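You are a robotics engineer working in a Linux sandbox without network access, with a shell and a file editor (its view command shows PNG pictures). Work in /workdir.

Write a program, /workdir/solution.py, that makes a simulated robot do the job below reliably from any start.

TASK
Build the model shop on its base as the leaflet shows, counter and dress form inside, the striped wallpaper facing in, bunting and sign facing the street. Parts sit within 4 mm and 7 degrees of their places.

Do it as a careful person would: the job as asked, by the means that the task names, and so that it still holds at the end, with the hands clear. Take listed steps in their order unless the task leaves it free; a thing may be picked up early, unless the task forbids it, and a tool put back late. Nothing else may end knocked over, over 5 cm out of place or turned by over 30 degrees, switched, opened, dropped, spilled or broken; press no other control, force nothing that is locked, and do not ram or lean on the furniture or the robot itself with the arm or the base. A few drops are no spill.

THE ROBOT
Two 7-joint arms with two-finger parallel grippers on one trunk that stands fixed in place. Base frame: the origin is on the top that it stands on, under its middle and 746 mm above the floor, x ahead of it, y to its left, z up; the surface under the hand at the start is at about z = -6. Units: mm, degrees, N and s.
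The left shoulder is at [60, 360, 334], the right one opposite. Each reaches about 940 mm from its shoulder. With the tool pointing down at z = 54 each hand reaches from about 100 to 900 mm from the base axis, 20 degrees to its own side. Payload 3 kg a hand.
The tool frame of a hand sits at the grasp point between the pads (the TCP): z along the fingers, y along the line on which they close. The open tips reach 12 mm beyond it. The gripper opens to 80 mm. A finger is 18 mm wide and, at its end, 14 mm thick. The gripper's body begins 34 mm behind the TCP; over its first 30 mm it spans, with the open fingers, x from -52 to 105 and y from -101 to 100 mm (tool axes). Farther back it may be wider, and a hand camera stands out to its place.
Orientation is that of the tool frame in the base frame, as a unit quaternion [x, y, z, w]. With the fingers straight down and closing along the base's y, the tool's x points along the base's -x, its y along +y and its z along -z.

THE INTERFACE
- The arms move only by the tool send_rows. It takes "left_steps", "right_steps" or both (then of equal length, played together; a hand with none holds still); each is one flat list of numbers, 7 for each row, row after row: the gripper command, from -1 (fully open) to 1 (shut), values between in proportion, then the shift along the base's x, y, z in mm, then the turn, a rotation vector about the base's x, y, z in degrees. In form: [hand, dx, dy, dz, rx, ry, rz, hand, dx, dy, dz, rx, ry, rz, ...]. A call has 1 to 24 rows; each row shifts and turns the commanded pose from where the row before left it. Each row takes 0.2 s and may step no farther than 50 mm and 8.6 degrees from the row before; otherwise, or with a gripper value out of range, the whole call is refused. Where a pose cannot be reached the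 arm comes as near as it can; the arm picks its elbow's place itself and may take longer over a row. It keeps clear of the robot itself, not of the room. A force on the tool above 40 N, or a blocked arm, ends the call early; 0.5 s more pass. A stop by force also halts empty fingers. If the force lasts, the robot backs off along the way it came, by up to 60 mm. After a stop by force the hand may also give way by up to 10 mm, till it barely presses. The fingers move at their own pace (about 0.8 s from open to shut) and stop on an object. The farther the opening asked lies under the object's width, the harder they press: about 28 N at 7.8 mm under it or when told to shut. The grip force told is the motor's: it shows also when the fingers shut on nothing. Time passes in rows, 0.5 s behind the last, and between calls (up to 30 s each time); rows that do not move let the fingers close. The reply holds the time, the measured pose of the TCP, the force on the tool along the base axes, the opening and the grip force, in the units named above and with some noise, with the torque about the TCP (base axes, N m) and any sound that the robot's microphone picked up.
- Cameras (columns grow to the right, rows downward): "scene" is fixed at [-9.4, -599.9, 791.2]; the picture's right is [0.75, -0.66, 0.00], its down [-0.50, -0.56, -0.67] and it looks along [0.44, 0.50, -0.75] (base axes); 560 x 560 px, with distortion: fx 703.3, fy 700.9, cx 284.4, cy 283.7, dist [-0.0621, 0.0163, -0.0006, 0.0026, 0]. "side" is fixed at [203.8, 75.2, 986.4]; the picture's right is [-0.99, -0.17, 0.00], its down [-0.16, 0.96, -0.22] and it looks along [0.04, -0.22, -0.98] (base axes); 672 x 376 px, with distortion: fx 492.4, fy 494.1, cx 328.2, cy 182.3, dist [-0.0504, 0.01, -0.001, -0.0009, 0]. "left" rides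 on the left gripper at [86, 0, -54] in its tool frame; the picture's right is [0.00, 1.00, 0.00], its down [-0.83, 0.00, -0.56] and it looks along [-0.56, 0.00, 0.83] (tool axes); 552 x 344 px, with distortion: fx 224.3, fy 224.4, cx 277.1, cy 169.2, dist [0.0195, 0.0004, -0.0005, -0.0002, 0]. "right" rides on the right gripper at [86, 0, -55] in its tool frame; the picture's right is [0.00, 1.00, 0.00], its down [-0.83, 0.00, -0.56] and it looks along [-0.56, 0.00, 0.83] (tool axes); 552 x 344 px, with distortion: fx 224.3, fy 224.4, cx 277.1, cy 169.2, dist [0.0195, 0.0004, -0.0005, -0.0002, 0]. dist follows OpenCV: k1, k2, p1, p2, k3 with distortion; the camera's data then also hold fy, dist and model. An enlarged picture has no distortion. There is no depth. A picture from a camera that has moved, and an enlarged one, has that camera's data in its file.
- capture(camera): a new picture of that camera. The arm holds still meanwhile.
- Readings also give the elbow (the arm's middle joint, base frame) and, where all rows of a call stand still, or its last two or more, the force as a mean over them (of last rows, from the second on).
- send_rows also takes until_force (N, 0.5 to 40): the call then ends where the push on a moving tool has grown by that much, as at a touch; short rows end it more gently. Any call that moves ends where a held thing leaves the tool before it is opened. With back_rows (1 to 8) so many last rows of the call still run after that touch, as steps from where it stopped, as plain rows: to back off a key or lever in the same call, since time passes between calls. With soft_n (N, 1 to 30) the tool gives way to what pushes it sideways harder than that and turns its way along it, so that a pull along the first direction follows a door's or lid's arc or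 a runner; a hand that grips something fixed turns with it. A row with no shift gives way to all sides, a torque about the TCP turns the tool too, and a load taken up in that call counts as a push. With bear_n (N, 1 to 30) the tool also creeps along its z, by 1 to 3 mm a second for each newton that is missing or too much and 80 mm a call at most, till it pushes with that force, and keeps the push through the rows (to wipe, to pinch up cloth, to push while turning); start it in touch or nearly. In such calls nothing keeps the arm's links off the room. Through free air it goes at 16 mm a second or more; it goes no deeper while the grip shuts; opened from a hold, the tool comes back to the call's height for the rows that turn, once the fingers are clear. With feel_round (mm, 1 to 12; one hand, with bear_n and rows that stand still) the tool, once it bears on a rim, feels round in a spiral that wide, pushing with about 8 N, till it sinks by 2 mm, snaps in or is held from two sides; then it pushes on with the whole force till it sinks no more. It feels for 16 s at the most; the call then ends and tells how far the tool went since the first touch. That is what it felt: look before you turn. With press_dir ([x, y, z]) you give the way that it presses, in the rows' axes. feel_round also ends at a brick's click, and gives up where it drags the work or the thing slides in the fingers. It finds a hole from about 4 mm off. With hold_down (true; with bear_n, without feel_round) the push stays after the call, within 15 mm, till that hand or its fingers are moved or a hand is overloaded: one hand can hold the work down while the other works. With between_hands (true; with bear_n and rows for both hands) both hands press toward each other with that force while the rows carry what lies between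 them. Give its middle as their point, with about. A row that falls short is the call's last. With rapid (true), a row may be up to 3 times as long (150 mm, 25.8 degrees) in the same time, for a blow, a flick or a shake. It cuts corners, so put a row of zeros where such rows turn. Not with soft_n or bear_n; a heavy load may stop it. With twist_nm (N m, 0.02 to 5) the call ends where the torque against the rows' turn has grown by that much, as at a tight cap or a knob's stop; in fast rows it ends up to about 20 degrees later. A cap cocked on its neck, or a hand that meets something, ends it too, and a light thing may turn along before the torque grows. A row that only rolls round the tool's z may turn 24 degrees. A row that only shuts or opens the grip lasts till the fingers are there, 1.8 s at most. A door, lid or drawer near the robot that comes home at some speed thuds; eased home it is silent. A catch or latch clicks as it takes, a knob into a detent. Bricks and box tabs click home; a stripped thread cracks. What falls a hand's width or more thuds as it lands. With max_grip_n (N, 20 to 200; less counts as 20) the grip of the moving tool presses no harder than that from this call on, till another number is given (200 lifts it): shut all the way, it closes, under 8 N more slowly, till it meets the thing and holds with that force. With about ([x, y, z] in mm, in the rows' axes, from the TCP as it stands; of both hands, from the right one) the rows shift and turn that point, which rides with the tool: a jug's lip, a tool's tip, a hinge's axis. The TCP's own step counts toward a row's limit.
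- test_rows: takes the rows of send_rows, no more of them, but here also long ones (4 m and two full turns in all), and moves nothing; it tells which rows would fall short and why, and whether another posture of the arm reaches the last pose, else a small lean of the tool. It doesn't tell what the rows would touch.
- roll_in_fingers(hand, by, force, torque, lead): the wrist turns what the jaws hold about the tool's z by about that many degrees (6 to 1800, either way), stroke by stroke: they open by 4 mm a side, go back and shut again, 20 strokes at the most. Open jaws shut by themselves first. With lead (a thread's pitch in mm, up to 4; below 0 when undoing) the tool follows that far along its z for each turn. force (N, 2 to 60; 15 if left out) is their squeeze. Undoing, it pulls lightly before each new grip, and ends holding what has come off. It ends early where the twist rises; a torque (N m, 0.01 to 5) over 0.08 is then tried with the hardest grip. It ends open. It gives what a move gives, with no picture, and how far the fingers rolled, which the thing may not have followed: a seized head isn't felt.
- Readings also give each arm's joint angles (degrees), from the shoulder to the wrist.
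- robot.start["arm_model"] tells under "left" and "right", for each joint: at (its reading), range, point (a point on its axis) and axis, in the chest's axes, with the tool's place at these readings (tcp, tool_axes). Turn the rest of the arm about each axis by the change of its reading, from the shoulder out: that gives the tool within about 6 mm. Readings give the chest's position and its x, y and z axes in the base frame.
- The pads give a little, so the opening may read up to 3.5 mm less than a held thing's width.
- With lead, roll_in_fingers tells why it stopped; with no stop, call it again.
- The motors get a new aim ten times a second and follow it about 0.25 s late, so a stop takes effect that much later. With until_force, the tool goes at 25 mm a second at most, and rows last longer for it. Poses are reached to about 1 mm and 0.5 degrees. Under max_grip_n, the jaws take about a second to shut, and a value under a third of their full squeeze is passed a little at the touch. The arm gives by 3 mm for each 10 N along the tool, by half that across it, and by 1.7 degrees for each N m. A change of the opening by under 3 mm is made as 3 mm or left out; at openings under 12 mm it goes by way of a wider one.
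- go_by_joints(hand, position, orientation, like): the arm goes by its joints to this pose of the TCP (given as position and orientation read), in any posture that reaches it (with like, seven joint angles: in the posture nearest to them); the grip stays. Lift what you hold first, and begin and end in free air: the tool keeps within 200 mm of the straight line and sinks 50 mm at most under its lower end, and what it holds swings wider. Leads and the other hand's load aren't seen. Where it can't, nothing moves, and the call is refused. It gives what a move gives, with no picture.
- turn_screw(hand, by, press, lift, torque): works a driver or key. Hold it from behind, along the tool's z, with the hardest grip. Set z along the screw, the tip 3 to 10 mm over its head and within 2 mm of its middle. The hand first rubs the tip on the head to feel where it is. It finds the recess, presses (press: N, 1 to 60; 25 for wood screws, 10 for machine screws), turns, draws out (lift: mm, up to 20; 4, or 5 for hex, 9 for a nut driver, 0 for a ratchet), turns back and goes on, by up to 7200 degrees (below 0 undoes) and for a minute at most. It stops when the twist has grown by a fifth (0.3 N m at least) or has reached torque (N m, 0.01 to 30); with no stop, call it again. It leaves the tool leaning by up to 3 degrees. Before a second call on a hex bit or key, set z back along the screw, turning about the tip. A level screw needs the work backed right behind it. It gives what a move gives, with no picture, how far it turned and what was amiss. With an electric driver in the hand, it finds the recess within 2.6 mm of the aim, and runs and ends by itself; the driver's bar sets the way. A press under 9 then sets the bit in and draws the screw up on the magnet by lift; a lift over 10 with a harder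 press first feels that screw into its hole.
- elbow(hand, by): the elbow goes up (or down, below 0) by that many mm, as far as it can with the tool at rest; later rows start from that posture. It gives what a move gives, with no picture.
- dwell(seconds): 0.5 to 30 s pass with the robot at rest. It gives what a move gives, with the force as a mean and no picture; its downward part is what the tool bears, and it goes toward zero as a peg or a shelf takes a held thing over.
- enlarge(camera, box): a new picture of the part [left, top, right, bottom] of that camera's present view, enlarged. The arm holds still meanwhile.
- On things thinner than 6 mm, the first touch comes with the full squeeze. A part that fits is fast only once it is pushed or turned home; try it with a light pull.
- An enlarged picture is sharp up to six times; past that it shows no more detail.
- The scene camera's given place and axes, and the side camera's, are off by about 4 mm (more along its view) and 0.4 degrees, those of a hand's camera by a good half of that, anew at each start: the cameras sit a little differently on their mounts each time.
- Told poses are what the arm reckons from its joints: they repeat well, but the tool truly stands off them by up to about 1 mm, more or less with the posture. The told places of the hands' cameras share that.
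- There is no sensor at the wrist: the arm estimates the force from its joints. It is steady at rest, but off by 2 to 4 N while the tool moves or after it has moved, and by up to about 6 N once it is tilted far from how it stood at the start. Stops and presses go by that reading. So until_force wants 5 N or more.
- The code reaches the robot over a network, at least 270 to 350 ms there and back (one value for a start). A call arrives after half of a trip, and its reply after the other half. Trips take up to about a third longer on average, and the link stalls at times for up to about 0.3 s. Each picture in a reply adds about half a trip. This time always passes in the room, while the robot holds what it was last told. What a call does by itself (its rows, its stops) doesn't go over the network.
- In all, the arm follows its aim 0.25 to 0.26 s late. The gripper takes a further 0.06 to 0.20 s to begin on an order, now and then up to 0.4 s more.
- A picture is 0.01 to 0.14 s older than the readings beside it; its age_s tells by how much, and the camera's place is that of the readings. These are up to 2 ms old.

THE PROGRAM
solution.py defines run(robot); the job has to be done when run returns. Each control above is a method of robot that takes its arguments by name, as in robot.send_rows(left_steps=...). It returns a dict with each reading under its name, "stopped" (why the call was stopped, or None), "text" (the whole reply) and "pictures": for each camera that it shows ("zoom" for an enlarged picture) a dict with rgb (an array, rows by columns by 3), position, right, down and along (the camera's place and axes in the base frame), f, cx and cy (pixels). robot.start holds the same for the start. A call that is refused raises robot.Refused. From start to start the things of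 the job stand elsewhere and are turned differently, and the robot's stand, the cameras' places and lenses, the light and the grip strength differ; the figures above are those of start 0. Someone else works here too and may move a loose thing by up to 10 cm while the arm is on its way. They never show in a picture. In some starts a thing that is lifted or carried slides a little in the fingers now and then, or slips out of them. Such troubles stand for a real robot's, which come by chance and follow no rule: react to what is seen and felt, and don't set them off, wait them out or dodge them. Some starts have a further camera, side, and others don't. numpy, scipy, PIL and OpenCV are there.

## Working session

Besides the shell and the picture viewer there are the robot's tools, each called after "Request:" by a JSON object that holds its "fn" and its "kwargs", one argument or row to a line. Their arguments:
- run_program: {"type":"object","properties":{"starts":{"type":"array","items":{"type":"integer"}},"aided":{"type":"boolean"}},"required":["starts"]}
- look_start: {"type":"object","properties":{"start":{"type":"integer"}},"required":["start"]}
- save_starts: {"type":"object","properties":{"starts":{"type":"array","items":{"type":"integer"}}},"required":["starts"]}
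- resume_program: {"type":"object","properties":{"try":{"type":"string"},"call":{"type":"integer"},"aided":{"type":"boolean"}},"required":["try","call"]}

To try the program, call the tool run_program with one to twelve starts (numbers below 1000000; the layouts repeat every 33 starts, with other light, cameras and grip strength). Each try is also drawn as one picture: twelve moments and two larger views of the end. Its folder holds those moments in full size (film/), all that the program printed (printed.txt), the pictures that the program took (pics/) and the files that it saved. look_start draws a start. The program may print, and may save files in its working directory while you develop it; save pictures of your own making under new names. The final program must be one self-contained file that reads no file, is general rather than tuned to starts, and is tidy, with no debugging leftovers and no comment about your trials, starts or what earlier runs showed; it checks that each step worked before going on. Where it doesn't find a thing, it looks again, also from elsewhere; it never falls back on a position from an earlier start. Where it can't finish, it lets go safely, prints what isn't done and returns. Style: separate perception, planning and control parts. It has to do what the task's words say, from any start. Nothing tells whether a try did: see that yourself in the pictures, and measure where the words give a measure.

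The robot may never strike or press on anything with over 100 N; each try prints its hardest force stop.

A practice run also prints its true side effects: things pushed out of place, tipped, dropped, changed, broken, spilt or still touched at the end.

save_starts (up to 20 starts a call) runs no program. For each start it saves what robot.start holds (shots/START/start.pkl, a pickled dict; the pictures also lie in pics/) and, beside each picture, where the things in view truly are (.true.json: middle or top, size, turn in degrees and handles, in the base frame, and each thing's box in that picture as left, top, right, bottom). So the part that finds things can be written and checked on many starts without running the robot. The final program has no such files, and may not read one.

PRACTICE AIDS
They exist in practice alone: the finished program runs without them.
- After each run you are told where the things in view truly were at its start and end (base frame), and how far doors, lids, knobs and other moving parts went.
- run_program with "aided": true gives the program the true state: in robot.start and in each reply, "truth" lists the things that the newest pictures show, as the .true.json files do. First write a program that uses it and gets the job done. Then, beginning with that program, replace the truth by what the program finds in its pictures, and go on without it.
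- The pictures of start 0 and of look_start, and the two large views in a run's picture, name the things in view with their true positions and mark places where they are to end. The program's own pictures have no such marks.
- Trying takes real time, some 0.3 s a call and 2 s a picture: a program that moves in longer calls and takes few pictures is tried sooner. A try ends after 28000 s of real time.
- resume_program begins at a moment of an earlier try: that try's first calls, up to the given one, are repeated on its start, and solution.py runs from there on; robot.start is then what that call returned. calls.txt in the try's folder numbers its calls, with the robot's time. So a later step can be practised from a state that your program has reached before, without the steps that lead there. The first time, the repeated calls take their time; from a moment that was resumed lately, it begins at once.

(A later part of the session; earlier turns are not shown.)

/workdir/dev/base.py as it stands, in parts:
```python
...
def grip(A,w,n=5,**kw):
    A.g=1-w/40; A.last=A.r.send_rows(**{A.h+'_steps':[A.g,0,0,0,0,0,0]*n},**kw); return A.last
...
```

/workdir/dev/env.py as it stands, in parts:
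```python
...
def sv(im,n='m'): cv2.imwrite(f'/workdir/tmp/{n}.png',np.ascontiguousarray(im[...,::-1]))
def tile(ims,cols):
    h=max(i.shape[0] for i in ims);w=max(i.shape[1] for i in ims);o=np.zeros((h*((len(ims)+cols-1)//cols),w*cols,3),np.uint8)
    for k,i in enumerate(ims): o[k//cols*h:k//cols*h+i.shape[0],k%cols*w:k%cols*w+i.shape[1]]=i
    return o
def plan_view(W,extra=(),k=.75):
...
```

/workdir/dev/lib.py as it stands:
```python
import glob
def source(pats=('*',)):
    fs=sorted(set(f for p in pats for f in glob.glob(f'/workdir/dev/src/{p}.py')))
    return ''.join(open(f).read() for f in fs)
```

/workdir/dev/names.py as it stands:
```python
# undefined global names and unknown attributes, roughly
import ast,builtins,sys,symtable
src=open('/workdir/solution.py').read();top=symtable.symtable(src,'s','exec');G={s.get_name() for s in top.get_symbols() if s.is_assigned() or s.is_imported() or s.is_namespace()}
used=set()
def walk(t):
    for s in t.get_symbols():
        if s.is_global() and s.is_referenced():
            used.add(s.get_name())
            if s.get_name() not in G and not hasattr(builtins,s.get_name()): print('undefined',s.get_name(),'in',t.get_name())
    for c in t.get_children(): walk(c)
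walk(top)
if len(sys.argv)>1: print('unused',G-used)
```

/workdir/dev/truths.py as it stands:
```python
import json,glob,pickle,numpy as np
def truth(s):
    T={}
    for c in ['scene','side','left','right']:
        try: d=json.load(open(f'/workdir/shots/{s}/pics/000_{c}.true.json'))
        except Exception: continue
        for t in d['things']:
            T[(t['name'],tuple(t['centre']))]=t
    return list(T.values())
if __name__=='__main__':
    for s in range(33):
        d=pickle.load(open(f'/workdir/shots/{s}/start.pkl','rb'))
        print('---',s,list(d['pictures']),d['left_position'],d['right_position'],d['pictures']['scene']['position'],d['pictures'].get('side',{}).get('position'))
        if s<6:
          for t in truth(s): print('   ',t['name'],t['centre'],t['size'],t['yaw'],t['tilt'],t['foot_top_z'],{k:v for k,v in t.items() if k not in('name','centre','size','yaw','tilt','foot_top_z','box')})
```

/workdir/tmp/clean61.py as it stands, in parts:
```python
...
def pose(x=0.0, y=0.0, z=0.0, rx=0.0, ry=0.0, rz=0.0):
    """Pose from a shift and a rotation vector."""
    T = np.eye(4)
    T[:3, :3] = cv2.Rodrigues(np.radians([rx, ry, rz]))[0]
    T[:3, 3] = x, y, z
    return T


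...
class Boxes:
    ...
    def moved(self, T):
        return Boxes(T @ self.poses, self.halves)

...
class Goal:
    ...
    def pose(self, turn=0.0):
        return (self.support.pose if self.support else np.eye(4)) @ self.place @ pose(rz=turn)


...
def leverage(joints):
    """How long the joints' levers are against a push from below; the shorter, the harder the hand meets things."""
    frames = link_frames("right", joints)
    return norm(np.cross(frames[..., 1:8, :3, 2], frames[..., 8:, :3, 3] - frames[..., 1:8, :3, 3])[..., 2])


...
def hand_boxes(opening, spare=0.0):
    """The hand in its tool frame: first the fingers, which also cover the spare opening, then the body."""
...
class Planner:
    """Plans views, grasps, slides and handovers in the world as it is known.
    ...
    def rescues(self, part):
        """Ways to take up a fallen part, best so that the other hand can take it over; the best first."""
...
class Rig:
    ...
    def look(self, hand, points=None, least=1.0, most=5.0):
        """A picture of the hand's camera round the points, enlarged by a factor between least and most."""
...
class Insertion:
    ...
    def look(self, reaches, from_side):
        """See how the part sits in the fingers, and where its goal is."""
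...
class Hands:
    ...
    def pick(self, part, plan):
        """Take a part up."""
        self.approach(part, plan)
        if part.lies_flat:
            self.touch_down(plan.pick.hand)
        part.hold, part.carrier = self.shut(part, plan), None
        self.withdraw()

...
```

View /workdir/runs/064_start206/film.png

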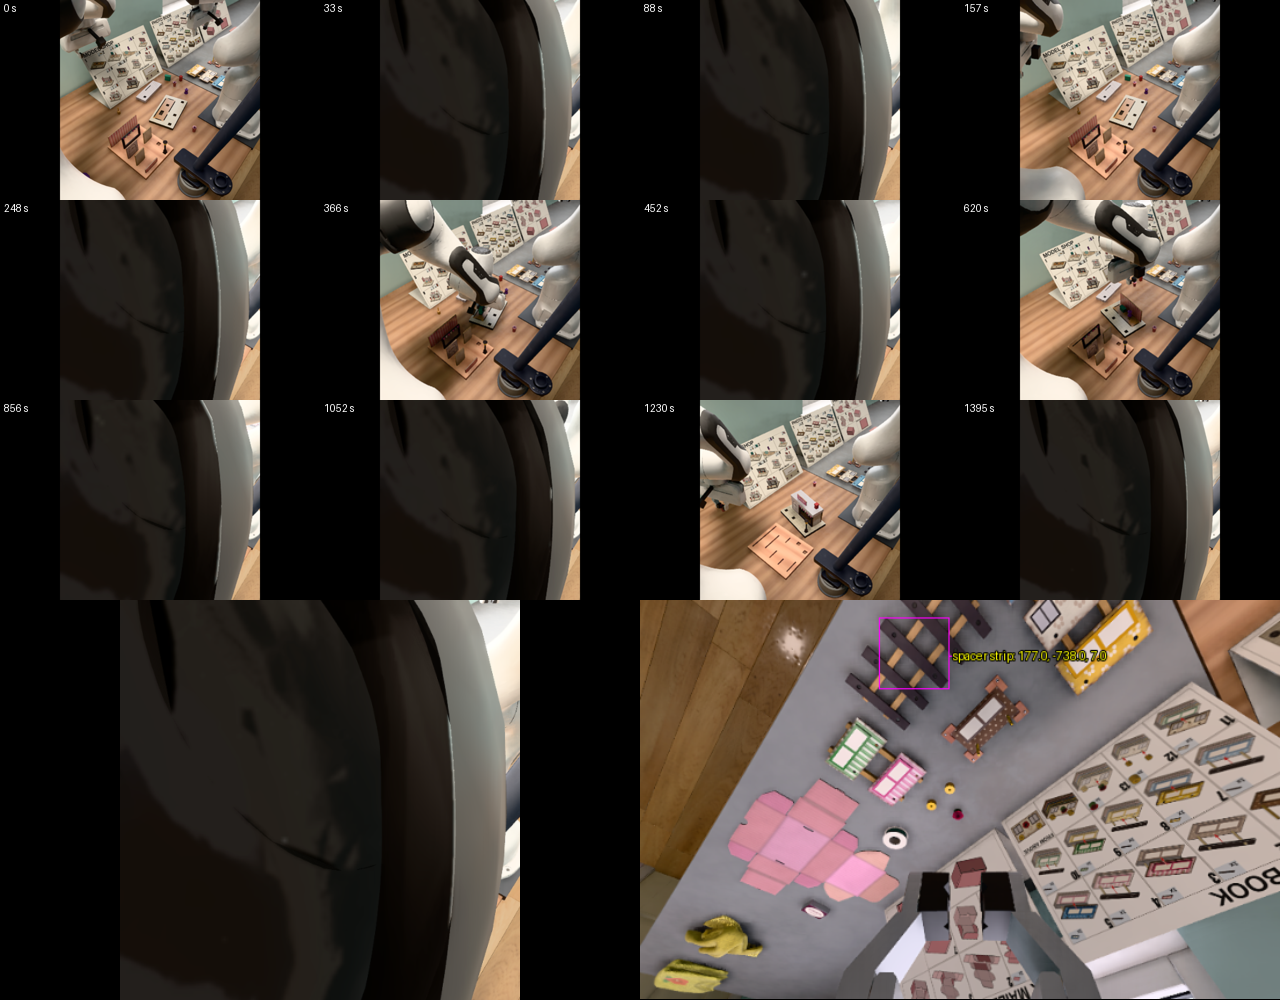

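```bash
cd /workdir && cat dev/e_drop.py && cat dev/b.sh && cat dev/mk.py && cat dev/chk.py
```

```text
# development: let each part fall once, some seconds after it was lifted
RND=np.random.default_rng();FALL={}
_pick,_check,_insist=Hands.pick,Mover.check_load,Builder.insist
_shut=Hands.shut
def shut(self,part,plan):
    h=_shut(self,part,plan)
    if part.name not in FALL and plan.goal and part.name in ONLY: FALL[part.name]=LOG['t']+RND.uniform(2.5,10)
    return h
def check_load(self,hand):
    part=self.world.held(hand)
    if part and LOG['t']>FALL.get(part.name,1e9):
        FALL[part.name]=1e9;note('LETGO');self.rig.set_opening(hand,part.hold.width+8);self.rig.set_opening(hand,0)
    return _check(self,hand)
def insist(self,step,*a):
    try: _insist(self,step,*a)
    except Trouble as e:
        if step not in(self.fit,self.advance) or a[0].hold or a[0].name in('roof',): raise
        note('GAVEUP',a[0].name);HOOK('stuck',self.eyes,[],a[0],None);SKIP.append(a[0].name)
_fit=Builder.fit
SKIP=[]
def fit(self,part):
    if part.name not in SKIP and part.support not in SKIP: _fit(self,part)
Hands.shut,Mover.check_load,Builder.insist,Builder.fit=shut,check_load,insist,fit
ONLY=[p.name for p in kit_parts()]
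cd /workdir;python3 dev/mk.py dev/tw.py $*; python3 dev/names.py
# python3 dev/mk.py exp.py  -> solution.py = src + tw + exp ; no args -> clean
import sys,re;sys.path.insert(0,'/workdir/dev')
from lib import source
s=source()
if len(sys.argv)==1:
    s=''.join(l for l in s.splitlines(True) if not l.rstrip().endswith('#DBG'))
    s=re.sub(r'\n+(# =====+\n# )',r'\n\n\n\1',s);s=re.sub(r'\n{4,}','\n\n\n',s).rstrip()+'\n'
for f in sys.argv[1:]: s+='\n'+open(f).read()
compile(s,'s','exec');open('/workdir/solution.py','w').write(s)
# stdin: one line per start: "N: x y z yaw, ..." in the order of the reply (base, counter, stand, form, long, short, short, gate, window, roof, sign, chimney, pot, pot, lamp)
exec(open('/workdir/dev/env.py').read())
ORDER=['counter','stand','dress form','long wall','left wall','right wall','gate','window','roof','sign','chimney','left pot','middle pot','lamp']
for line in sys.stdin:
    if ':' not in line: continue
    n,r=line.split(':');R=[[float(x) for x in i.split()]+[0] for i in r.split(',')];best=None
    for s in np.arange(.92,1.08,.004):
        V=World();V.set_scale(s);B=V.base.pose=pose(*R[0][:3],rz=R[0][3])@pose(z=7*s);out=[]
        for p in V.parts:
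            p.pose=V.seated_pose(p);c=p.at(z=p.shape.top/2)[:3,3]
            t=min((t for o,t in zip(ORDER,R[1:]) if NAMES[o]==NAMES[p.name]),key=lambda t:norm(t[:3]-c))
            out.append((norm(t[:3]-c),min(abs(wrap(t[3]-R[0][3]-a)) for a in p.turns)*(not p.shape.round),p.name))
        e=sum(o[0]**2 for o in out)
        if best is None or e<best[0]: best=e,s,out
    _,s,out=best;w=max(out);a=max(out,key=lambda o:o[1]);print(n,f'scale {s:.3f} worst {w[0]:.1f} mm ({w[2]}), {a[1]:.0f} deg ({a[2]})')
```

```bash
cd /workdir && sed "s/^ONLY=.*/ONLY=list(RND.choice([p.name for p in kit_parts()],5,replace=False))/" dev/e_drop.py > dev/e_drop5.py && bash dev/b.sh dev/e_drop5.py && tail -2 solution.py
```

```text
Hands.shut,Mover.check_load,Builder.insist,Builder.fit=shut,check_load,insist,fit
ONLY=list(RND.choice([p.name for p in kit_parts()],5,replace=False))
```

Request:
{"fn": "run_program", "kwargs": {
  "starts": [208,209,211,213],
  "aided": true
}}

```text
start 208: the program ran to its end; ended at 3496 s after 1864 calls; force stops 1, the hardest at 40 N; side effects: none; picture: runs/065_start208/film.png
truly, at the start (base frame, mm): shop base middle [272.0, -303.0, 1.0], turned 161.0 degrees; shop counter middle [303.0, -466.0, 9.0], turned -18.0 degrees; dress form stand middle [330.0, 13.0, 15.0], turned -123.0 degrees; dress form middle [538.0, -286.0, 10.0], turned -114.0 degrees; long shop wall middle [437.0, -97.0, 37.0], turned -90.0 degrees; short shop wall middle [308.0, -54.0, 37.0], turned -90.0 degrees; short shop wall middle [351.0, -140.0, 37.0], turned -90.0 degrees; gate panel middle [351.0, -59.0, 37.0], turned -90.0 degrees; window panel middle [394.0, -97.0, 37.0], turned -90.0 degrees; shop roof middle [440.0, -420.0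, 3.0], turned -82.0 degrees; shop sign middle [265.0, -64.0, 15.0], turned -90.0 degrees; chimney middle [130.0, -457.0, 10.0], turned 117.0 degrees; rose pot middle [362.0, -549.0, 9.0], turned 20.0 degrees; rose pot middle [231.0, -566.0, 9.0], turned 157.0 degrees; street lamp middle [265.0, -140.0, 40.0], turned -90.0 degrees; book cover middle [343.0, -701.0, 8.0], turned -88.0 degrees
truly, at the end (base frame, mm): shop base middle [273.0, -280.0, 1.0], turned 148.0 degrees; shop counter middle [284.0, -316.0, 14.0], turned -33.0 degrees; dress form stand middle [240.0, -282.0, 20.0], turned -131.0 degrees; dress form middle [240.0, -282.0, 43.0], turned 154.0 degrees; long shop wall middle [249.0, -318.0, 37.0], turned 148.0 degrees; short shop wall middle [321.0, -335.0, 37.0], turned 58.0 degrees; short shop wall middle [203.0, -261.0, 37.0], turned -122.0 degrees; gate panel middle [313.0, -302.0, 37.0], turned 148.0 degrees; window panel middle [252.0, -264.0, 37.0], turned 148.0 degrees; shop roof middle [263.0, -297.0, 78.0], turned 148.0 degrees; shop sign middle [280.0, -291.0, 94.0], turned 148.0 degrees; chimney middle [213.0, -278.0, 94.0], turned 58.0 degrees; rose pot middle [354.0, -291.0, 13.0], turned -122.0 degrees; rose pot middle [306.0, -260.0, 13.0], turned 89.0 degrees; street lamp middle [229.0, -210.0, 40.0], turned -49.0 degrees; book page middle [248.0, -703.0, 7.0], turned -88.0 degrees
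BAD [] 0

start 209: the program ran to its end; ended at 1643 s after 893 calls; force stops 0; side effects: none; picture: runs/065_start209/film.png
truly, at the start (base frame, mm): shop base middle [349.0, -192.0, 1.0], turned -85.0 degrees; shop counter middle [501.0, -152.0, 10.0], turned 172.0 degrees; dress form stand middle [203.0, 50.0, 16.0], turned 33.0 degrees; dress form middle [457.0, -321.0, 11.0], turned 75.0 degrees; long shop wall middle [459.0, 47.0, 40.0], turned -88.0 degrees; short shop wall middle [319.0, 89.0, 40.0], turned -88.0 degrees; short shop wall middle [368.0, -2.0, 40.0], turned -88.0 degrees; gate panel middle [365.0, 85.0, 40.0], turned -88.0 degrees; window panel middle [413.0, 46.0, 40.0], turned -88.0 degrees; shop roof middle [276.0, -434.0, 3.0], turned 169.0 degrees; shop sign middle [273.0, 77.0, 16.0], turned -88.0 degrees; chimney middle [440.0, -372.0, 10.0], turned -46.0 degrees; rose pot middle [248.0, -178.0, 9.0], turned -44.0 degrees; rose pot middle [359.0, -321.0, 9.0], turned -108.0 degrees; street lamp middle [276.0, -5.0, 43.0], turned -88.0 degrees; shop leaflet middle [662.0, -217.0, 118.0], turned -89.0 degrees
truly, at the end (base frame, mm): shop base middle [347.0, -193.0, 1.0], turned -84.0 degrees; shop counter middle [371.0, -159.0, 15.0], turned 96.0 degrees; dress form stand middle [371.0, -220.0, 21.0], turned -1.0 degrees; dress form middle [371.0, -219.0, 46.0], turned 106.0 degrees; long shop wall middle [398.0, -188.0, 40.0], turned -84.0 degrees; short shop wall middle [362.0, -116.0, 40.0], turned -174.0 degrees; short shop wall middle [378.0, -266.0, 40.0], turned 6.0 degrees; gate panel middle [338.0, -144.0, 40.0], turned -84.0 degrees; window panel middle [347.0, -222.0, 40.0], turned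 -84.0 degrees; shop roof middle [370.0, -191.0, 84.0], turned -84.0 degrees; shop sign middle [352.0, -181.0, 102.0], turned -84.0 degrees; chimney middle [386.0, -246.0, 101.0], turned -84.0 degrees; rose pot middle [308.0, -179.0, 15.0], turned -12.0 degrees; rose pot middle [302.0, -117.0, 15.0], turned 76.0 degrees; street lamp middle [317.0, -277.0, 43.0], turned 94.0 degrees; spacer strip middle [260.0, -725.0, 5.0], turned 4.0 degrees
BAD [('long wall', [0.4, 2.7, 0.0], 4, 0)] 1

start 211: the program ran to its end; ended at 1744 s after 961 calls; force stops 0; side effects: none; picture: runs/065_start211/film.png
truly, at the start (base frame, mm): shop base middle [321.0, -118.0, 3.0], turned -88.0 degrees; shop counter middle [210.0, -306.0, 12.0], turned -84.0 degrees; dress form stand middle [419.0, 246.0, 18.0], turned 167.0 degrees; dress form middle [168.0, -185.0, 13.0], turned -176.0 degrees; long shop wall middle [411.0, 99.0, 41.0], turned -83.0 degrees; short shop wall middle [270.0, 128.0, 41.0], turned -83.0 degrees; short shop wall middle [326.0, 43.0, 41.0], turned -83.0 degrees; gate panel middle [316.0, 129.0, 41.0], turned -83.0 degrees; window panel middle [366.0, 94.0, 41.0], turned -83.0 degrees; shop roof middle [463.0, -207.0, 5.0], turned 63.0 degrees; shop sign middle [226.0, 113.0, 18.0], turned -83.0 degrees; chimney middle [361.0, -242.0, 12.0], turned 159.0 degrees; rose pot middle [311.0, -247.0, 11.0], turned 108.0 degrees; rose pot middle [273.0, -347.0, 11.0], turned 129.0 degrees; street lamp middle [236.0, 33.0, 44.0], turned -83.0 degrees; shop leaflet middle [669.0, -75.0, 122.0], turned -83.0 degrees
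truly, at the end (base frame, mm): shop base middle [320.0, -117.0, 3.0], turned 169.0 degrees; shop counter middle [344.0, -149.0, 17.0], turned 169.0 degrees; dress form stand middle [288.0, -131.0, 23.0], turned -174.0 degrees; dress form middle [288.0, -132.0, 47.0], turned -164.0 degrees; long shop wall middle [310.0, -165.0, 41.0], turned 169.0 degrees; short shop wall middle [388.0, -154.0, 41.0], turned 79.0 degrees; short shop wall middle [243.0, -125.0, 41.0], turned -101.0 degrees; gate panel middle [368.0, -123.0, 41.0], turned 169.0 degrees; window panel middle [293.0, -108.0, 41.0], turned 169.0 degrees; shop roof middle [315.0, -138.0, 85.0], turned 169.0 degrees; shop sign middle [330.0, -125.0, 102.0], turned 169.0 degrees; chimney middle [258.0, -137.0, 101.0], turned 169.0 degrees; rose pot middle [345.0, -85.0, 16.0], turned -88.0 degrees; rose pot middle [404.0, -97.0, 16.0], turned 164.0 degrees; street lamp middle [250.0, -64.0, 44.0], turned 3.0 degrees; spacer strip middle [238.0, -736.0, 7.0], turned 2.0 degrees
BAD [] 0

start 213: the program ran to its end; ended at 1393 s after 756 calls; force stops 0; side effects: none; picture: runs/065_start213/film.png
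truly, at the start (base frame, mm): shop base middle [257.0, -104.0, 6.0], turned -178.0 degrees; shop counter middle [160.0, -229.0, 15.0], turned 163.0 degrees; dress form stand middle [162.0, 260.0, 21.0], turned 155.0 degrees; dress form middle [311.0, -219.0, 15.0], turned 72.0 degrees; long shop wall middle [383.0, 118.0, 44.0], turned -76.0 degrees; short shop wall middle [242.0, 129.0, 44.0], turned -76.0 degrees; short shop wall middle [307.0, 52.0, 44.0], turned -76.0 degrees; gate panel middle [286.0, 135.0, 44.0], turned -76.0 degrees; window panel middle [339.0, 107.0, 44.0], turned -76.0 degrees; shop roof middle [447.0, -113.0, 8.0], turned -82.0 degrees; shop sign middle [201.0, 108.0, 21.0], turned -76.0 degrees; chimney middle [416.0, -301.0, 15.0], turned 43.0 degrees; rose pot middle [259.0, -350.0, 14.0], turned -107.0 degrees; rose pot middle [248.0, -259.0, 14.0], turned -56.0 degrees; street lamp middle [220.0, 31.0, 47.0], turned -76.0 degrees; shop leaflet middle [633.0, -49.0, 128.0], turned -96.0 degrees
truly, at the end (base frame, mm): shop base middle [257.0, -105.0, 6.0], turned -178.0 degrees; shop counter middle [287.0, -129.0, 20.0], turned 2.0 degrees; dress form stand middle [229.0, -126.0, 26.0], turned -128.0 degrees; dress form middle [229.0, -126.0, 50.0], turned 70.0 degrees; long shop wall middle [258.0, -151.0, 44.0], turned -178.0 degrees; short shop wall middle [330.0, -124.0, 44.0], turned 92.0 degrees; short shop wall middle [185.0, -129.0, 44.0], turned -88.0 degrees; gate panel middle [304.0, -100.0, 44.0], turned -178.0 degrees; window panel middle [229.0, -103.0, 44.0], turned -178.0 degrees; shop roof middle [258.0, -127.0, 87.0], turned -178.0 degrees; shop sign middle [269.0, -110.0, 103.0], turned -178.0 degrees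; chimney middle [203.0, -138.0, 103.0], turned 2.0 degrees; rose pot middle [273.0, -68.0, 19.0], turned -75.0 degrees; rose pot middle [333.0, -66.0, 19.0], turned 50.0 degrees; street lamp middle [177.0, -70.0, 47.0], turned 2.0 degrees; spacer strip middle [270.0, -723.0, 11.0], turned 6.0 degrees
BAD [] 0
```

```bash
cd /workdir && python3 dev/lg.py '065_start208' | cut -c1-330 | head -60; grep -n -i -B8 -A4 "40 N\|force limit\|above 40" runs/065_start208/log.txt | cut -c1-260 | head -50; grep "centre" runs/065_start209/log.txt runs/064_start206/log.txt; python3 dev/lg.py '065_start209' | cut -c1-250 | tail -12
```

```text
# 065_start208
 S:rack 0.67/0.38 (-2,1,1 t0) c3 E:rack 0.98 t0 S:dres 0.85/0.39 (-2,2,1 t0) c4 E:left 1.04 t1 S:stan 0.64/0.47 c5 E:stan 0.97 t0
218 counter right 7.5 L30.0: ^248 <goon 8.48> p-0
378 stand left 1.7 L12.0: [015_sta 0.43/209] ^400 S p0
470 long wall left 2.6 L0.0: ^484 <LETGO> <long wall LOST> w9 c10 E:long 0.99 t74 f-0.00 f-0.01
564 rescue long wall right 7 66.7 [-76. 12. 42.]: [034_lon 0.88/66 (-2,-0,3 t75)] ^579
582 handover long wall left 6.4:
627 long wall left 2 L-0.1: <goon 8.23> p8 <goon 4.93> p5 [049_lon 0.72/66 (-4,2,1 t4)] <goon 1.05> p1
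756 right wall left 2.2 L12.0: <right wall LOST> w11 c12 E:righ 0.94 t84 f+0.01 f+0.01
846 slide right wall [ -1.3 -59.9] 0.0: <right wall LOST> w13 c14 E:righ 0.92 t84 f-0.01 f-0.01
1138 rescue right wall right 8.6 41.9 [ 0. -12. 7.]: ^1152
1155 handover right wall left 5.3:
1226 window left 2 L0.0: ^1244 <LETGO> <window LOST> w19 c20 E:wind 1.13 t90 f-0.01 f-0.01
1561 rescue window left 7 66.7 [56. 4. 42.]: <window LOST> w27 c28 E:wind 1.21 t90 f+0.01 f+0.01
1665 rescue window left 7.3 66.7 [56. 4. 42.]: <window LOST> w29 c30 E:wind 1.21 t90 f+0.01 f+0.01
1772 rescue window left 10 66.7 [56. 4. 42.]: <window LOST> w31 c32 E:wind 1.21 t90 f+0.01 f+0.01
2094 rescue window left 6.8 66.7 [50. 12. 42.]: ^2114
2117 handover window right 8.3: <SHORT ['left hand out of reach, approached as far as the arm can: row 4 (row 4: the arm wo>
2238 gate left 1.3 L0.0: <gate LOST> w39 c40 E:gate 1.02 t10 f-0.01 f+0.23
2323 rescue gate right 7.8 3.8 [-24. 0. 73.]: ^2375
2401 gate left 1.8 L0.0: ^2423 S <goon 7.87> p8 p0
2486 roof left 7.4 L30.0: ^2510 <LETGO> <roof LOST> w41 c42 E:roof 0.73 t180 c43 E:roof 0.76 t176 c44 E:roof 0.43 t115 (134,134,14 t180) c45 E:roof 0.42 t178 (40,43,-59 t180)
2650 rescue roof right 5.7 55.3 [-73. 0. -5.]: ^2674
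2678 handover roof left 6.6:
2900 lamp left 0.7 L0.0: ^2914 <goon 10.14> p10 <goon 2.10> p2
2955 left pot right 5.3 L30.0: ^2978 <goon 7.88> p8 p-0
3020 middle pot right 6.7 L30.0: [240_mid 0.36/242] <ALONE middle pot 0.77> ^3043 <LETGO> <middle pot LOST> w46 c47 E:midd 1.00 t83
3099 rescue middle pot right 4.8 17.9 [ 0. 10. -3.]: <middle pot LOST> w48 c49 E:midd 0.98 t82
3177 rescue middle pot right 5.7 17.9 [ 0. 10. -3.]: <middle pot LOST> w50 c51 E:midd 1.00 t84
3272 rescue middle pot right 7.7 17.9 [ 0. 10. -3.]: [248_mid 0.59/268 (-1,0,3 t84)] ^3317
3321 handover middle pot left 9.0:
3364 middle pot left 0.4 L0.3 to None: <goon 1.14> p1
3406 middle pot left 4.2 L30.0: ^3422 <goon 1.03> p1
574-  3049 TROUBLE the middle pot is not where it was
575-  3068   saved 46 wide
576-  3099 GO off 11.004 None [ -39.   -2.  -19.  155.    2.   44. -174.] [-27.9, -2.7, -29.7, 155.4, 1.4, 43.7, -173.5]
577-  3099   saved 47 close
578-  3099 examined middle pot 0.996 83.125 [0.3 0.6 0.8] tilt 84
579-  3099 ==== rescue middle pot right 4.876 17.94 [ 0. 10. -3.]
580-  3121   fit 243_middle_pot 0.84/133 [ 0.1   0.81 -0.11  0.    0.02  0.39] true-est [ 0.2 -0.1  0.9] tilt 84
581-  3124   fit 244_middle_pot 0.62/270 [ 0.09 -0.23 -0.85  0.    0.02 -0.04] true-est [0.1 0.1 1.7] tilt 84
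582:  3127   REPLY send_rows ['stops so far: 1, the hardest at 40 N', 'stopped in row 3 (right hand): the force on the tool passed its limit at 40 N (the readings are from after the stop); the commanded pose is now the measured one']
583-  3127 TROUBLE the middle pot is not where it was
584-  3146   saved 48 wide
585-  3177 GO off 11.831 None [ -39.   -2.  -18.  155.    2.   44. -174.] [-27.6, -2.6, -30.0, 155.2, 1.4, 44.1, -173.6]
586-  3177   saved 49 close
587-  3177 examined middle pot 0.984 81.539 [0.1 0.9 0.8] tilt 84
588-  3177 ==== rescue middle pot right 5.768 17.94 [ 0. 10. -3.]
589-  3203 GO off 16.22 None [ -16.   -1.  -52.  145.    1.   33. -184.] [-32.3, -0.9, -35.4, 144.7, 2.3, 33.5, -184.9]
590-  3213   fit 245_middle_pot 0.82/88 [-1.37 -0.24 -0.42 -0.   -0.01 -0.28] true-est [1.5 1.  1.3] tilt 84
591-  3216   fit 246_middle_pot 0.82/171 [ 0.59 -0.11  0.4   0.    0.   -0.76] true-est [0.8 1.  0.4] tilt 84
592:  3219   REPLY send_rows ['stops so far: 1, the hardest at 40 N', 'stopped in row 3 (right hand): the f']
593-  3219 TROUBLE the middle pot is not where it was
594-  3241   saved 50 wide
595-  3272 GO off 7.75 None [ -38.   -2.  -20.  155.    2.   44. -174.] [-30.2, -2.5, -27.3, 155.4, 1.8, 43.7, -173.7]
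596-  3272   saved 51 close
--
612-  3358 shut 16.1 17.177 [ 3.2 -0.7  3.8]
613-  3364 ==== middle pot left 0.434 lean 0.322 to None
614-  3371   fit 256_middle_pot 0.72/113 [ 0.21 -0.42  0.2   0.08  0.16  0.  ] true-est [-0.7  0.4 -0. ] tilt 1
615-  3380   fit 257_middle_pot 0.67/317 [-0.12  0.03  0.05 -0.07  0.07  0.   -0.8   0.28  0.72 -0.69 -0.06  0.54] true-est [-0.9  0.3 -0.2] tilt 1
616-  3380   fit 258_middle_pot 0.67/317 [-0.12  0.03  0.05 -0.07  0.07  0.   -0.8   0.28  0.72 -0.69 -0.06  0.54] true-est [-0.9  0.3 -0.2] tilt 1
617-  3380   fit 259_middle_pot 0.67/317 [-0.12  0.03  0.05 -0.07  0.07  0.   -0.8   0.28  0.72 -0.69 -0.06  0.54] true-est [-0.9  0.3 -0.2] tilt 1
618-  3380 inspected 0.65 [0.13 0.06 0.05] [ 0.09 -0.03  0.  ]
619-  3396   fit 260_middle_pot 0.68/113 [ 0.03 -0.01  0.05  0.06 -0.1  -0.  ] true-est [-1.1  0.2 -0.2] tilt 1
620:  3400   REPLY send_rows ['stops so far: 1, the hardest at 40 N', 'stopped in row 5 (left hand): the fo']
621-  3400   goon 1.144
622:  3401   REPLY send_rows ['stops so far: 1, the hardest at 40 N', 'stopped in row 4 (left hand): the fo']
623-  3401 pushed 0 6.0 1.143 [0.06 0.05] lever 492
624-  3406   fit 261_middle_pot 0.74/106 [ 0.18 -0.33  0.34 -0.01  0.02  0.  ] true-est [-0.2  0.3  0.4] tilt 0
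625-  3406   fit 262_middle_pot 0.73/105 [ 0.12  0.02  0.62  0.08 -0.4   0.  ] true-est [-0.2  0.3  0.1] tilt 0
626-  3406 confirm middle pot 0.727
--
629-  3416   fit 264_middle_pot 0.69/255 [-1.32  0.59  0.11  0.02 -0.01  0.  ] true-est [0.6 0.4 0.6] tilt 0
630-  3419   fit 265_middle_pot 0.64/256 [ 0.95 -0.23  0.32  0.   -0.02  0.  ] true-est [-0.4  0.7  0.4] tilt 0
631-  3422 shut 16.4 17.177 [-0.3  2.6  1.9]
632-  3422 lift
633-  3428   fit 266_middle_pot 0.71/119 [ 0.73  0.2   0.72 -1.25 -2.06 -0.  ] true-est [ 0.5  0.2 -0.1] tilt 0
634-  3428   fit 267_base 0.99/73 [-0.75 -0.42  0.18 -0.03 -0.04  0.2 ] true-est [0.5 1.  1. ] tilt 0
635-  3438   fit 268_middle_pot 0.71/125 [ 0.13 -0.26 -0.    0.71 -0.3   0.  ] true-est [ 0.8  0.7 -0.1] tilt 2
636-  3438   fit 269_base 0.97/123 [-0.23  0.09  0.39 -0.08 -0.08  0.01] true-est [0.7 0.9 0.8] tilt 0
637:  3444   REPLY send_rows ['stops so far: 1, the hardest at 40 N', 'stopped in row 15 (left hand): the f']
638-  3444   goon 1.038
runs/065_start209/log.txt:  1289 centre [-0.45  0.35] -0.175
runs/065_start209/log.txt:  1336 centre [-0.99  0.58] -0.124
runs/064_start206/log.txt:  1060 centre [-1.04 -2.92] -0.049
runs/064_start206/log.txt:  1136 centre [-2.86 -2.85] 0.2
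392 rescue stand left 9 14.2 [ 0. 7. 23.]: ^444
448 rescue-lay stand: w9 c10 E:stan 0.92 t90
521 rescue stand right 3.6 14.2 [ 0. 10. -5.]: ^555
560 handover stand left 4.5:
602 stand left 0.4 L-0.0: <goon 8.64> p8 p-1
744 left wall left 0.9 L0.0: ^761 <LETGO> <left wall LOST> w11 c12 E:left 0.86 t0 f-0.01 f+0.22
890 window left 1.7 L0.0: ^908 <goon 7.95> p8 p0
950 gate left 0.7 L0.0: ^965 S <LETGO> <gate LOST> w13 c14 E:gate 1.01 t0 f-0.01 f+0.25
1057 gate left 0.6 L0.0: ^1080 p0 [099_lon 0.40/44]
1131 roof right 6.6 L-12.0: ^1148 DROP1152 <roof LOST> w15 c16 E:roof 1.19 t0
1342 lamp left 1.3 L0.0: ^1360 <LETGO> <lamp LOST> w17 c18 E:lamp 1.09 t0
1425 lamp left 1.3 L0.0: ^1446 <goon 1.58> p1
```

```bash
cd /workdir && awk '$0 ~ /^[0-9]+/' runs/065_start208/calls.txt | awk '{print}' | grep -n -E " 31(1[5-9]|2[0-9])\.?[0-9]* s" | cut -c1-260 | head -20; cat > tmp/t.py <<'E'
exec(open('/workdir/dev/env.py').read())
W,pics,_,d=look('/workdir/runs/065_start208/look49.pkl')
p=W.things['middle pot'];print(p.middle,p.tilt,p.heading,W.table)
P=Planner(W);R=P.rescues(p)
for r in R[:4]:
    T=p.pose@r.grip;print(round(r.cost,1),r.pick.hand,r.grip[:3,3],T[:3,3],T[:3,2],T[:3,1],r.pick.lift,r.pick.above,round(leverage(r.pick.above)))
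T=p.pose@R[0].grip
a=plan_view(W,[hand_boxes(R[0].width,R[0].spare).moved(T)],1.0)
F=[cv2.imread(f)[...,::-1] for k in (243,244,246) for f in glob.glob(f'/workdir/runs/065_start208/{k}_*.png')]
sv(tile([a]+[cv2.resize(f,None,fx=min(1,600/max(f.shape)),fy=min(1,600/max(f.shape))) for f in F[:1]]+[cv2.resize(pics[0].rgb,(600,600*pics[0].rgb.shape[0]//pics[0].rgb.shape[1]))],3))
E
python3 tmp/t.py; head -3 runs/065_start208/calls.txt | cut -c1-200
```

```text
1678:1678 3116.0 s send_rows
1679:1679 3120.9 s go_by_joints
1680:1680 3121.2 s test_rows
1681:1681 3121.5 s enlarge
1682:1682 3123.5 s send_rows
1683:1683 3123.8 s enlarge
1684:1684 3126.6 s send_rows
1685:1685 3128.2 s send_rows
[ 210.92 -563.11    1.18] 83.1246515951968 170.42059637597492 -6.881116626372353
4.9 right [ 0.    9.9  -3.32] [ 230.2  -566.36    8.79] [-0.26  0.04 -0.97] [0.17 0.99 0.  ] [ -0.   -0.  132.4] [ -3.   -28.36 -51.44 169.13 -41.75  50.96  -6.  ] 339
5.8 right [ 0.    9.9  -3.32] [ 230.2  -566.36    8.79] [-0.26  0.04 -0.97] [-0.17 -0.99 -0.  ] [ -0.   -0.  132.4] [ 69.    78.64 -93.67 165.28  68.39  81.2   96.  ] 286
6.4 right [ 0.   10.85 -6.54] [ 233.46 -566.91    9.35] [-0.49  0.08 -0.87] [0.17 0.99 0.  ] [ -0.   -0.  132.4] [-42.29 -10.78   0.68 162.03 -18.47  56.22 -18.  ] 364
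6.7 right [0.   9.9  1.45] [ 225.53 -565.57    9.36] [-0.26  0.04 -0.97] [-0.17 -0.99 -0.  ] [ -0.   -0.  132.4] [ 69.45  77.48 -94.16 166.07  67.71  80.06  96.  ] 283
1 1.5 s send_rows
2 3.1 s send_rows
3 4.6 s go_by_joints
```

View /workdir/tmp/m.png

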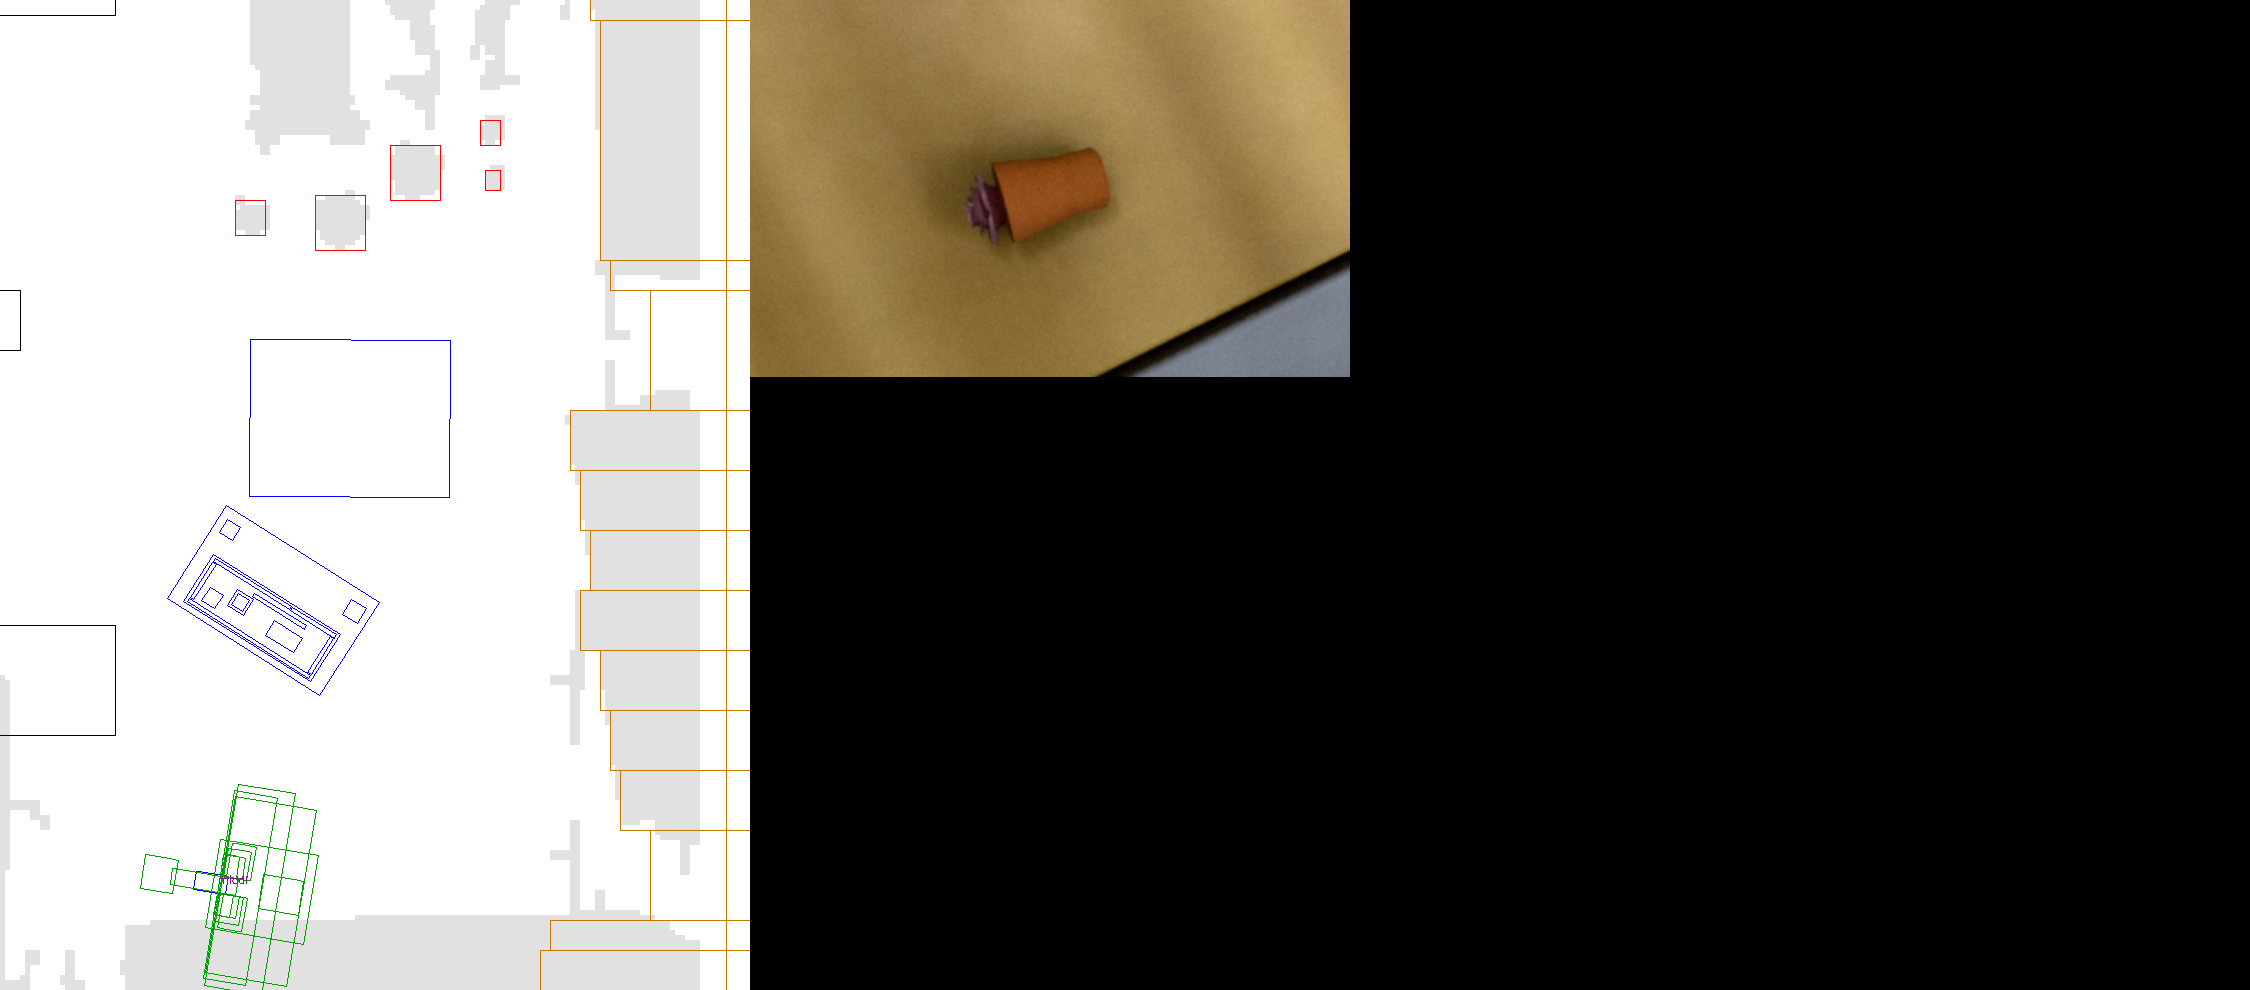

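```bash
cd /workdir && awk '$1>=1561 && $1<=2117' runs/065_start208/log.txt | grep -v "saved\|face\|GO off" | cut -c1-170 | head -70; cat dev/src/60_rig.py
```

```text
  1561 ==== rescue window left 7.048 66.799 [56.  4. 42.]
  1570   fit 096_window 0.98/94 [-0.73 -0.31  0.29  0.01  0.01  0.22] true-est [-0.   0.6  0.7] tilt 90
  1573   fit 097_window 0.96/188 [-0.26  0.15  0.13  0.03  0.02  0.01] true-est [0.2 0.4 0.8] tilt 90
  1576   fit 098_window 0.97/168 [-0.11  0.09  0.15  0.   -0.   -0.02] true-est [0.3 0.3 0.8] tilt 90
  1579   REPLY send_rows ['stopped in row 8 (left hand): the fo']
  1581 shut 0.0 66.799 [2.  1.5 0.9]
  1583 TROUBLE the window is not where it was
  1648 examined window 1.208 89.558 [-0.8  0.4  1. ] tilt 90
  1665 ==== rescue window left 7.379 66.799 [56.  4. 42.]
  1678   fit 099_window 0.84/120 [-0.14 -0.42  0.79 -0.07 -0.06  0.34] true-est [-0.4  0.7  0.2] tilt 90
  1680   fit 100_window 0.72/239 [-0.01  0.09  0.88 -0.07 -0.06 -0.  ] true-est [-0.4  0.6  0.1] tilt 90
  1683   fit 101_window 0.65/225 [ 0.43 -0.06  0.74 -0.1  -0.03 -0.03] true-est [-0.9  0.7  0.3] tilt 90
  1687   REPLY send_rows ['stopped in row 10 (left hand): the f']
  1689 shut 0.0 66.799 [0.7 0.8 0.9]
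  1691 TROUBLE the window is not where it was
  1755 examined window 1.206 89.607 [-0.6  0.4  1. ] tilt 90
  1772 ==== rescue window left 10.047 66.799 [56.  4. 42.]
  1781   fit 102_window 0.98/94 [-0.39 -0.25  0.25  0.01  0.01  0.26] true-est [-0.1  0.5  0.7] tilt 90
  1784   fit 103_window 0.83/188 [-0.3   0.14  0.02  0.02  0.03 -0.  ] true-est [0.2 0.4 0.9] tilt 90
  1787   fit 104_window 0.99/168 [-0.15  0.02  0.15 -0.02  0.02 -0.03] true-est [0.3 0.4 0.8] tilt 90
  1790   REPLY send_rows ['stopped in row 7 (left hand): the fo']
  1792 shut 0.0 66.799 [0.6 0.8 0.8]
  1794 TROUBLE the window is not where it was
  1857 examined window 1.21 89.507 [-0.7  0.6  1. ] tilt 90
  1874 ==== slide window [-29.49  18.84] 0.0
  1893   fit 105_window 0.92/97 [-0.77 -0.36  0.31 -0.01  0.    0.23] true-est [0.2 0.9 0.7] tilt 90
  1895   fit 106_window 0.88/149 [ 0.05  0.09  0.52  0.01 -0.04 -0.  ] true-est [0.1 0.8 0.5] tilt 90
  1898   fit 107_window 0.79/98 [ 0.01  0.01  0.64 -0.01 -0.    0.  ] true-est [0.1 0.8 0.4] tilt 90
  1902   REPLY send_rows ['stopped in row 6 (left hand): the fo']
  1968 examined base 1.058 0.0 [-0.7  0.7  1.2] tilt 0
  2020 examined rack 1.046 0.0 [ 0.1 -0.1  1.2] tilt 0
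  2084 examined window 1.201 91.561 [-0.6 -0.3  1.1] tilt 92
  2094 ==== rescue window left 6.898 66.799 [50. 12. 42.]
  2104   fit 108_window 0.94/102 [-0.62 -0.38  0.05  0.01  0.02  0.17] true-est [0.1 0.  1. ] tilt 92
  2108   fit 109_window 0.94/196 [-0.02 -0.07  0.1  -0.03  0.06 -0.02] true-est [0.1 0.1 1. ] tilt 92
  2110   fit 110_window 0.89/175 [ 0.02 -0.01  0.04  0.01  0.07 -0.01] true-est [0.1 0.1 1.1] tilt 92
  2114 shut 65.5 66.799 [0.1 1.1 0.4]
  2114 lift
  2117 ==== handover window right 8.377
# =============================================================================
# Control: the robot's interface
# =============================================================================

class Trouble(Exception):
    """A step did not go as planned."""


class OutOfReach(Trouble):
    """The robot would not go where a plan wanted it."""


class Lost(Trouble):
    """A thing is not where it was believed to be."""

    def __init__(self, thing):
        super().__init__(f"the {thing.name} is not where it was")
        self.thing = thing


class Dropped(Lost):
    """A part has slipped out of the fingers."""


class Blocked(Trouble):
    """A held part did not go home."""

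    def __init__(self, part):
        super().__init__(f"the {part.name} does not go home")
        self.part = part


class Rig:
    """The robot's controls, in poses and postures. aim is the pose that each hand was last told."""

    def __init__(self, robot):
        self.robot, self.reply = robot, robot.start
        self.aim = {hand: self.pose(hand) for hand in OTHER}
        self.opening = {hand: 80.0 for hand in OTHER}
        self.mount = {hand: np.zeros(6) for hand in OTHER}
        self.lens = {hand: Picture(robot.start["pictures"][hand], self.mount[hand]) for hand in OTHER}
        self.camera_in_tool = {hand: inverse(self.aim[hand]) @ self.lens[hand].told for hand in OTHER}

    @property
    def stop(self):
        return self.reply.get("stopped") or ""

    def pose(self, hand):
        T = pose(*self.reply[hand + "_position"])
        T[:3, :3] = Rotation.from_quat(self.reply[hand + "_orientation"]).as_matrix()
        return T

    def joints(self, hand):
        return np.array(self.reply[hand + "_joint angles"])

    def width(self, hand):
        return self.reply[hand + "_width"]

    def force(self, hand):
        return np.array(self.reply[hand + "_contact_force"])

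    def body(self, hand):
        """Blocks that cover this arm with its hand, and the fixed parts of the robot."""
        links = BALL_LINK <= 6
        balls = np.c_[arm_balls(hand, self.joints(hand))[links], BALL_RADIUS[links]]
        cubes = Boxes.spanning(*[np.add.outer(ball[:3], (-ball[3], ball[3])) for ball in balls])
        return cubes + hand_boxes(self.width(hand)).moved(self.pose(hand)) + COLUMNS

    def call(self, control, **arguments):
        try:
            return getattr(self.robot, control)(**arguments)
        except self.robot.Refused as refusal:
            raise OutOfReach(f"the robot refuses {control}: {refusal}") from None

    def steps(self, hand, rows):
        return {hand + "_steps": [float(value) for row in rows for value in (1 - self.opening[hand] / 40, *row)]}

    def change_to(self, hand, T):
        return np.r_[(T - self.aim[hand])[:3, 3], turn_between(self.aim[hand], T)]

    def move(self, hand, T, step=30.0, touch=None, bear=None):
        """Go straight to T in rows of this length. Tells whether it was stopped.

        touch is a force at which to stop, bear one with which to press down on the way.
        """
        options = {"until_force": touch} if touch else {"bear_n": bear, "press_dir": [0, 0, -1]} if bear else {}
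        start, change = self.aim[hand], self.change_to(hand, T)
        count = int(max(norm(change[:3]) / step, norm(change[3:]) / min(8, step / 2))) + 1
        for done in range(0, count, 24):
            rows = self.steps(hand, [change / count] * min(24, count - done))
            self.reply = self.call("send_rows", **rows, **options)
            if self.stop:
                now = self.pose(hand)
                gone = change * (self.change_to(hand, now) @ change) / (change @ change + 1e-9)
                on_line = pose(*(start[:3, 3] + gone[:3]), *gone[3:]) @ shifted(start, -start[:3, 3])
                self.aim[hand] = on_line if "row's line" in self.stop else now
                return True
        self.aim[hand] = T if norm((T - self.pose(hand))[:3, 3]) < 6 else self.pose(hand)
        return False

    def follow(self, hand, poses, touch):
        """Go through the places of these poses, a row to each, and stop at that force. Tells whether it was stopped."""
        start = self.aim[hand]
        places = np.array([start, *poses])[:, :3, 3]
        rows = np.pad(np.diff(places, axis=0), ((0, 0), (0, 3)))
        self.reply = self.call("send_rows", **self.steps(hand, rows), until_force=touch)
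        self.aim[hand] = shifted(start, (self.pose(hand)[:3, 3] if self.stop else places[-1]) - places[0])
        return bool(self.stop)

    def require_reach(self, hand, T):
        rows = self.steps(hand, [self.change_to(hand, T) / 6] * 6)
        text = self.call("test_rows", **rows)["text"]
        if "fall short" in text:
            note("UNREACHED", text)  #DBG
            raise OutOfReach(f"the {hand} hand does not reach {T[:3, 3].round()}")

    def set_opening(self, hand, opening):
        """Move the fingers; gives the width at which they come to rest."""
        self.opening[hand] = float(np.clip(opening, 0, 80))
        self.reply = self.call("send_rows", **self.steps(hand, np.zeros((3, 6))))
        return self.width(hand)

    def go(self, hand, joints):
        """One move by the joints; tells whether the robot took it on."""
        T = tool_pose(hand, joints)
        try:
            self.reply = self.robot.go_by_joints(
                hand=hand, position=T[:3, 3].tolist(), like=joints.tolist(),
                orientation=Rotation.from_matrix(T[:3, :3]).as_quat().tolist())
        except self.robot.Refused:
            return False
        self.aim[hand] = self.pose(hand) if self.stop else T
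        return True

    def enlarge(self, hand, box):
        reply = self.call("enlarge", camera=hand, box=[int(round(edge)) for edge in box])
        picture = Picture(reply["pictures"]["zoom"], self.mount[hand])
        picture.tool = picture.told @ inverse(self.camera_in_tool[hand])
        picture.robot = finger_outline(self.width(hand)).moved(picture.tool) + self.body(OTHER[hand])
        return picture

    def look(self, hand, points=None, least=1.0, most=5.0):
        """A picture of the hand's camera round the points, enlarged by a factor between least and most."""
        lens = self.lens[hand]
        low, high = np.zeros(2), lens.size
        if points is not None:
            pixels = lens.pixels(apply(inverse(self.pose(hand) @ self.camera_in_tool[hand]), points))
            low, high = np.clip([pixels.min(0) - 5, pixels.max(0) + 5], 0, lens.size)
        half = lens.size / 2 * np.clip(((high - low) / lens.size).max(), 1 / most, 1 / least)
        ticks = [[(a + b) / 2] if b - a < 2.2 * h else np.linspace(a + h, b - h, int((b - a) / h / 1.92) + 1)
                 for a, b, h in zip(low, high, half)]
        tiles = [self.enlarge(hand, (*(middle - half), *(middle + half)))
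                 for middle in np.clip(list(itertools.product(*ticks)), half, lens.size - half)]
        return stitched(tiles) if len(tiles) > 1 else tiles[0]
```

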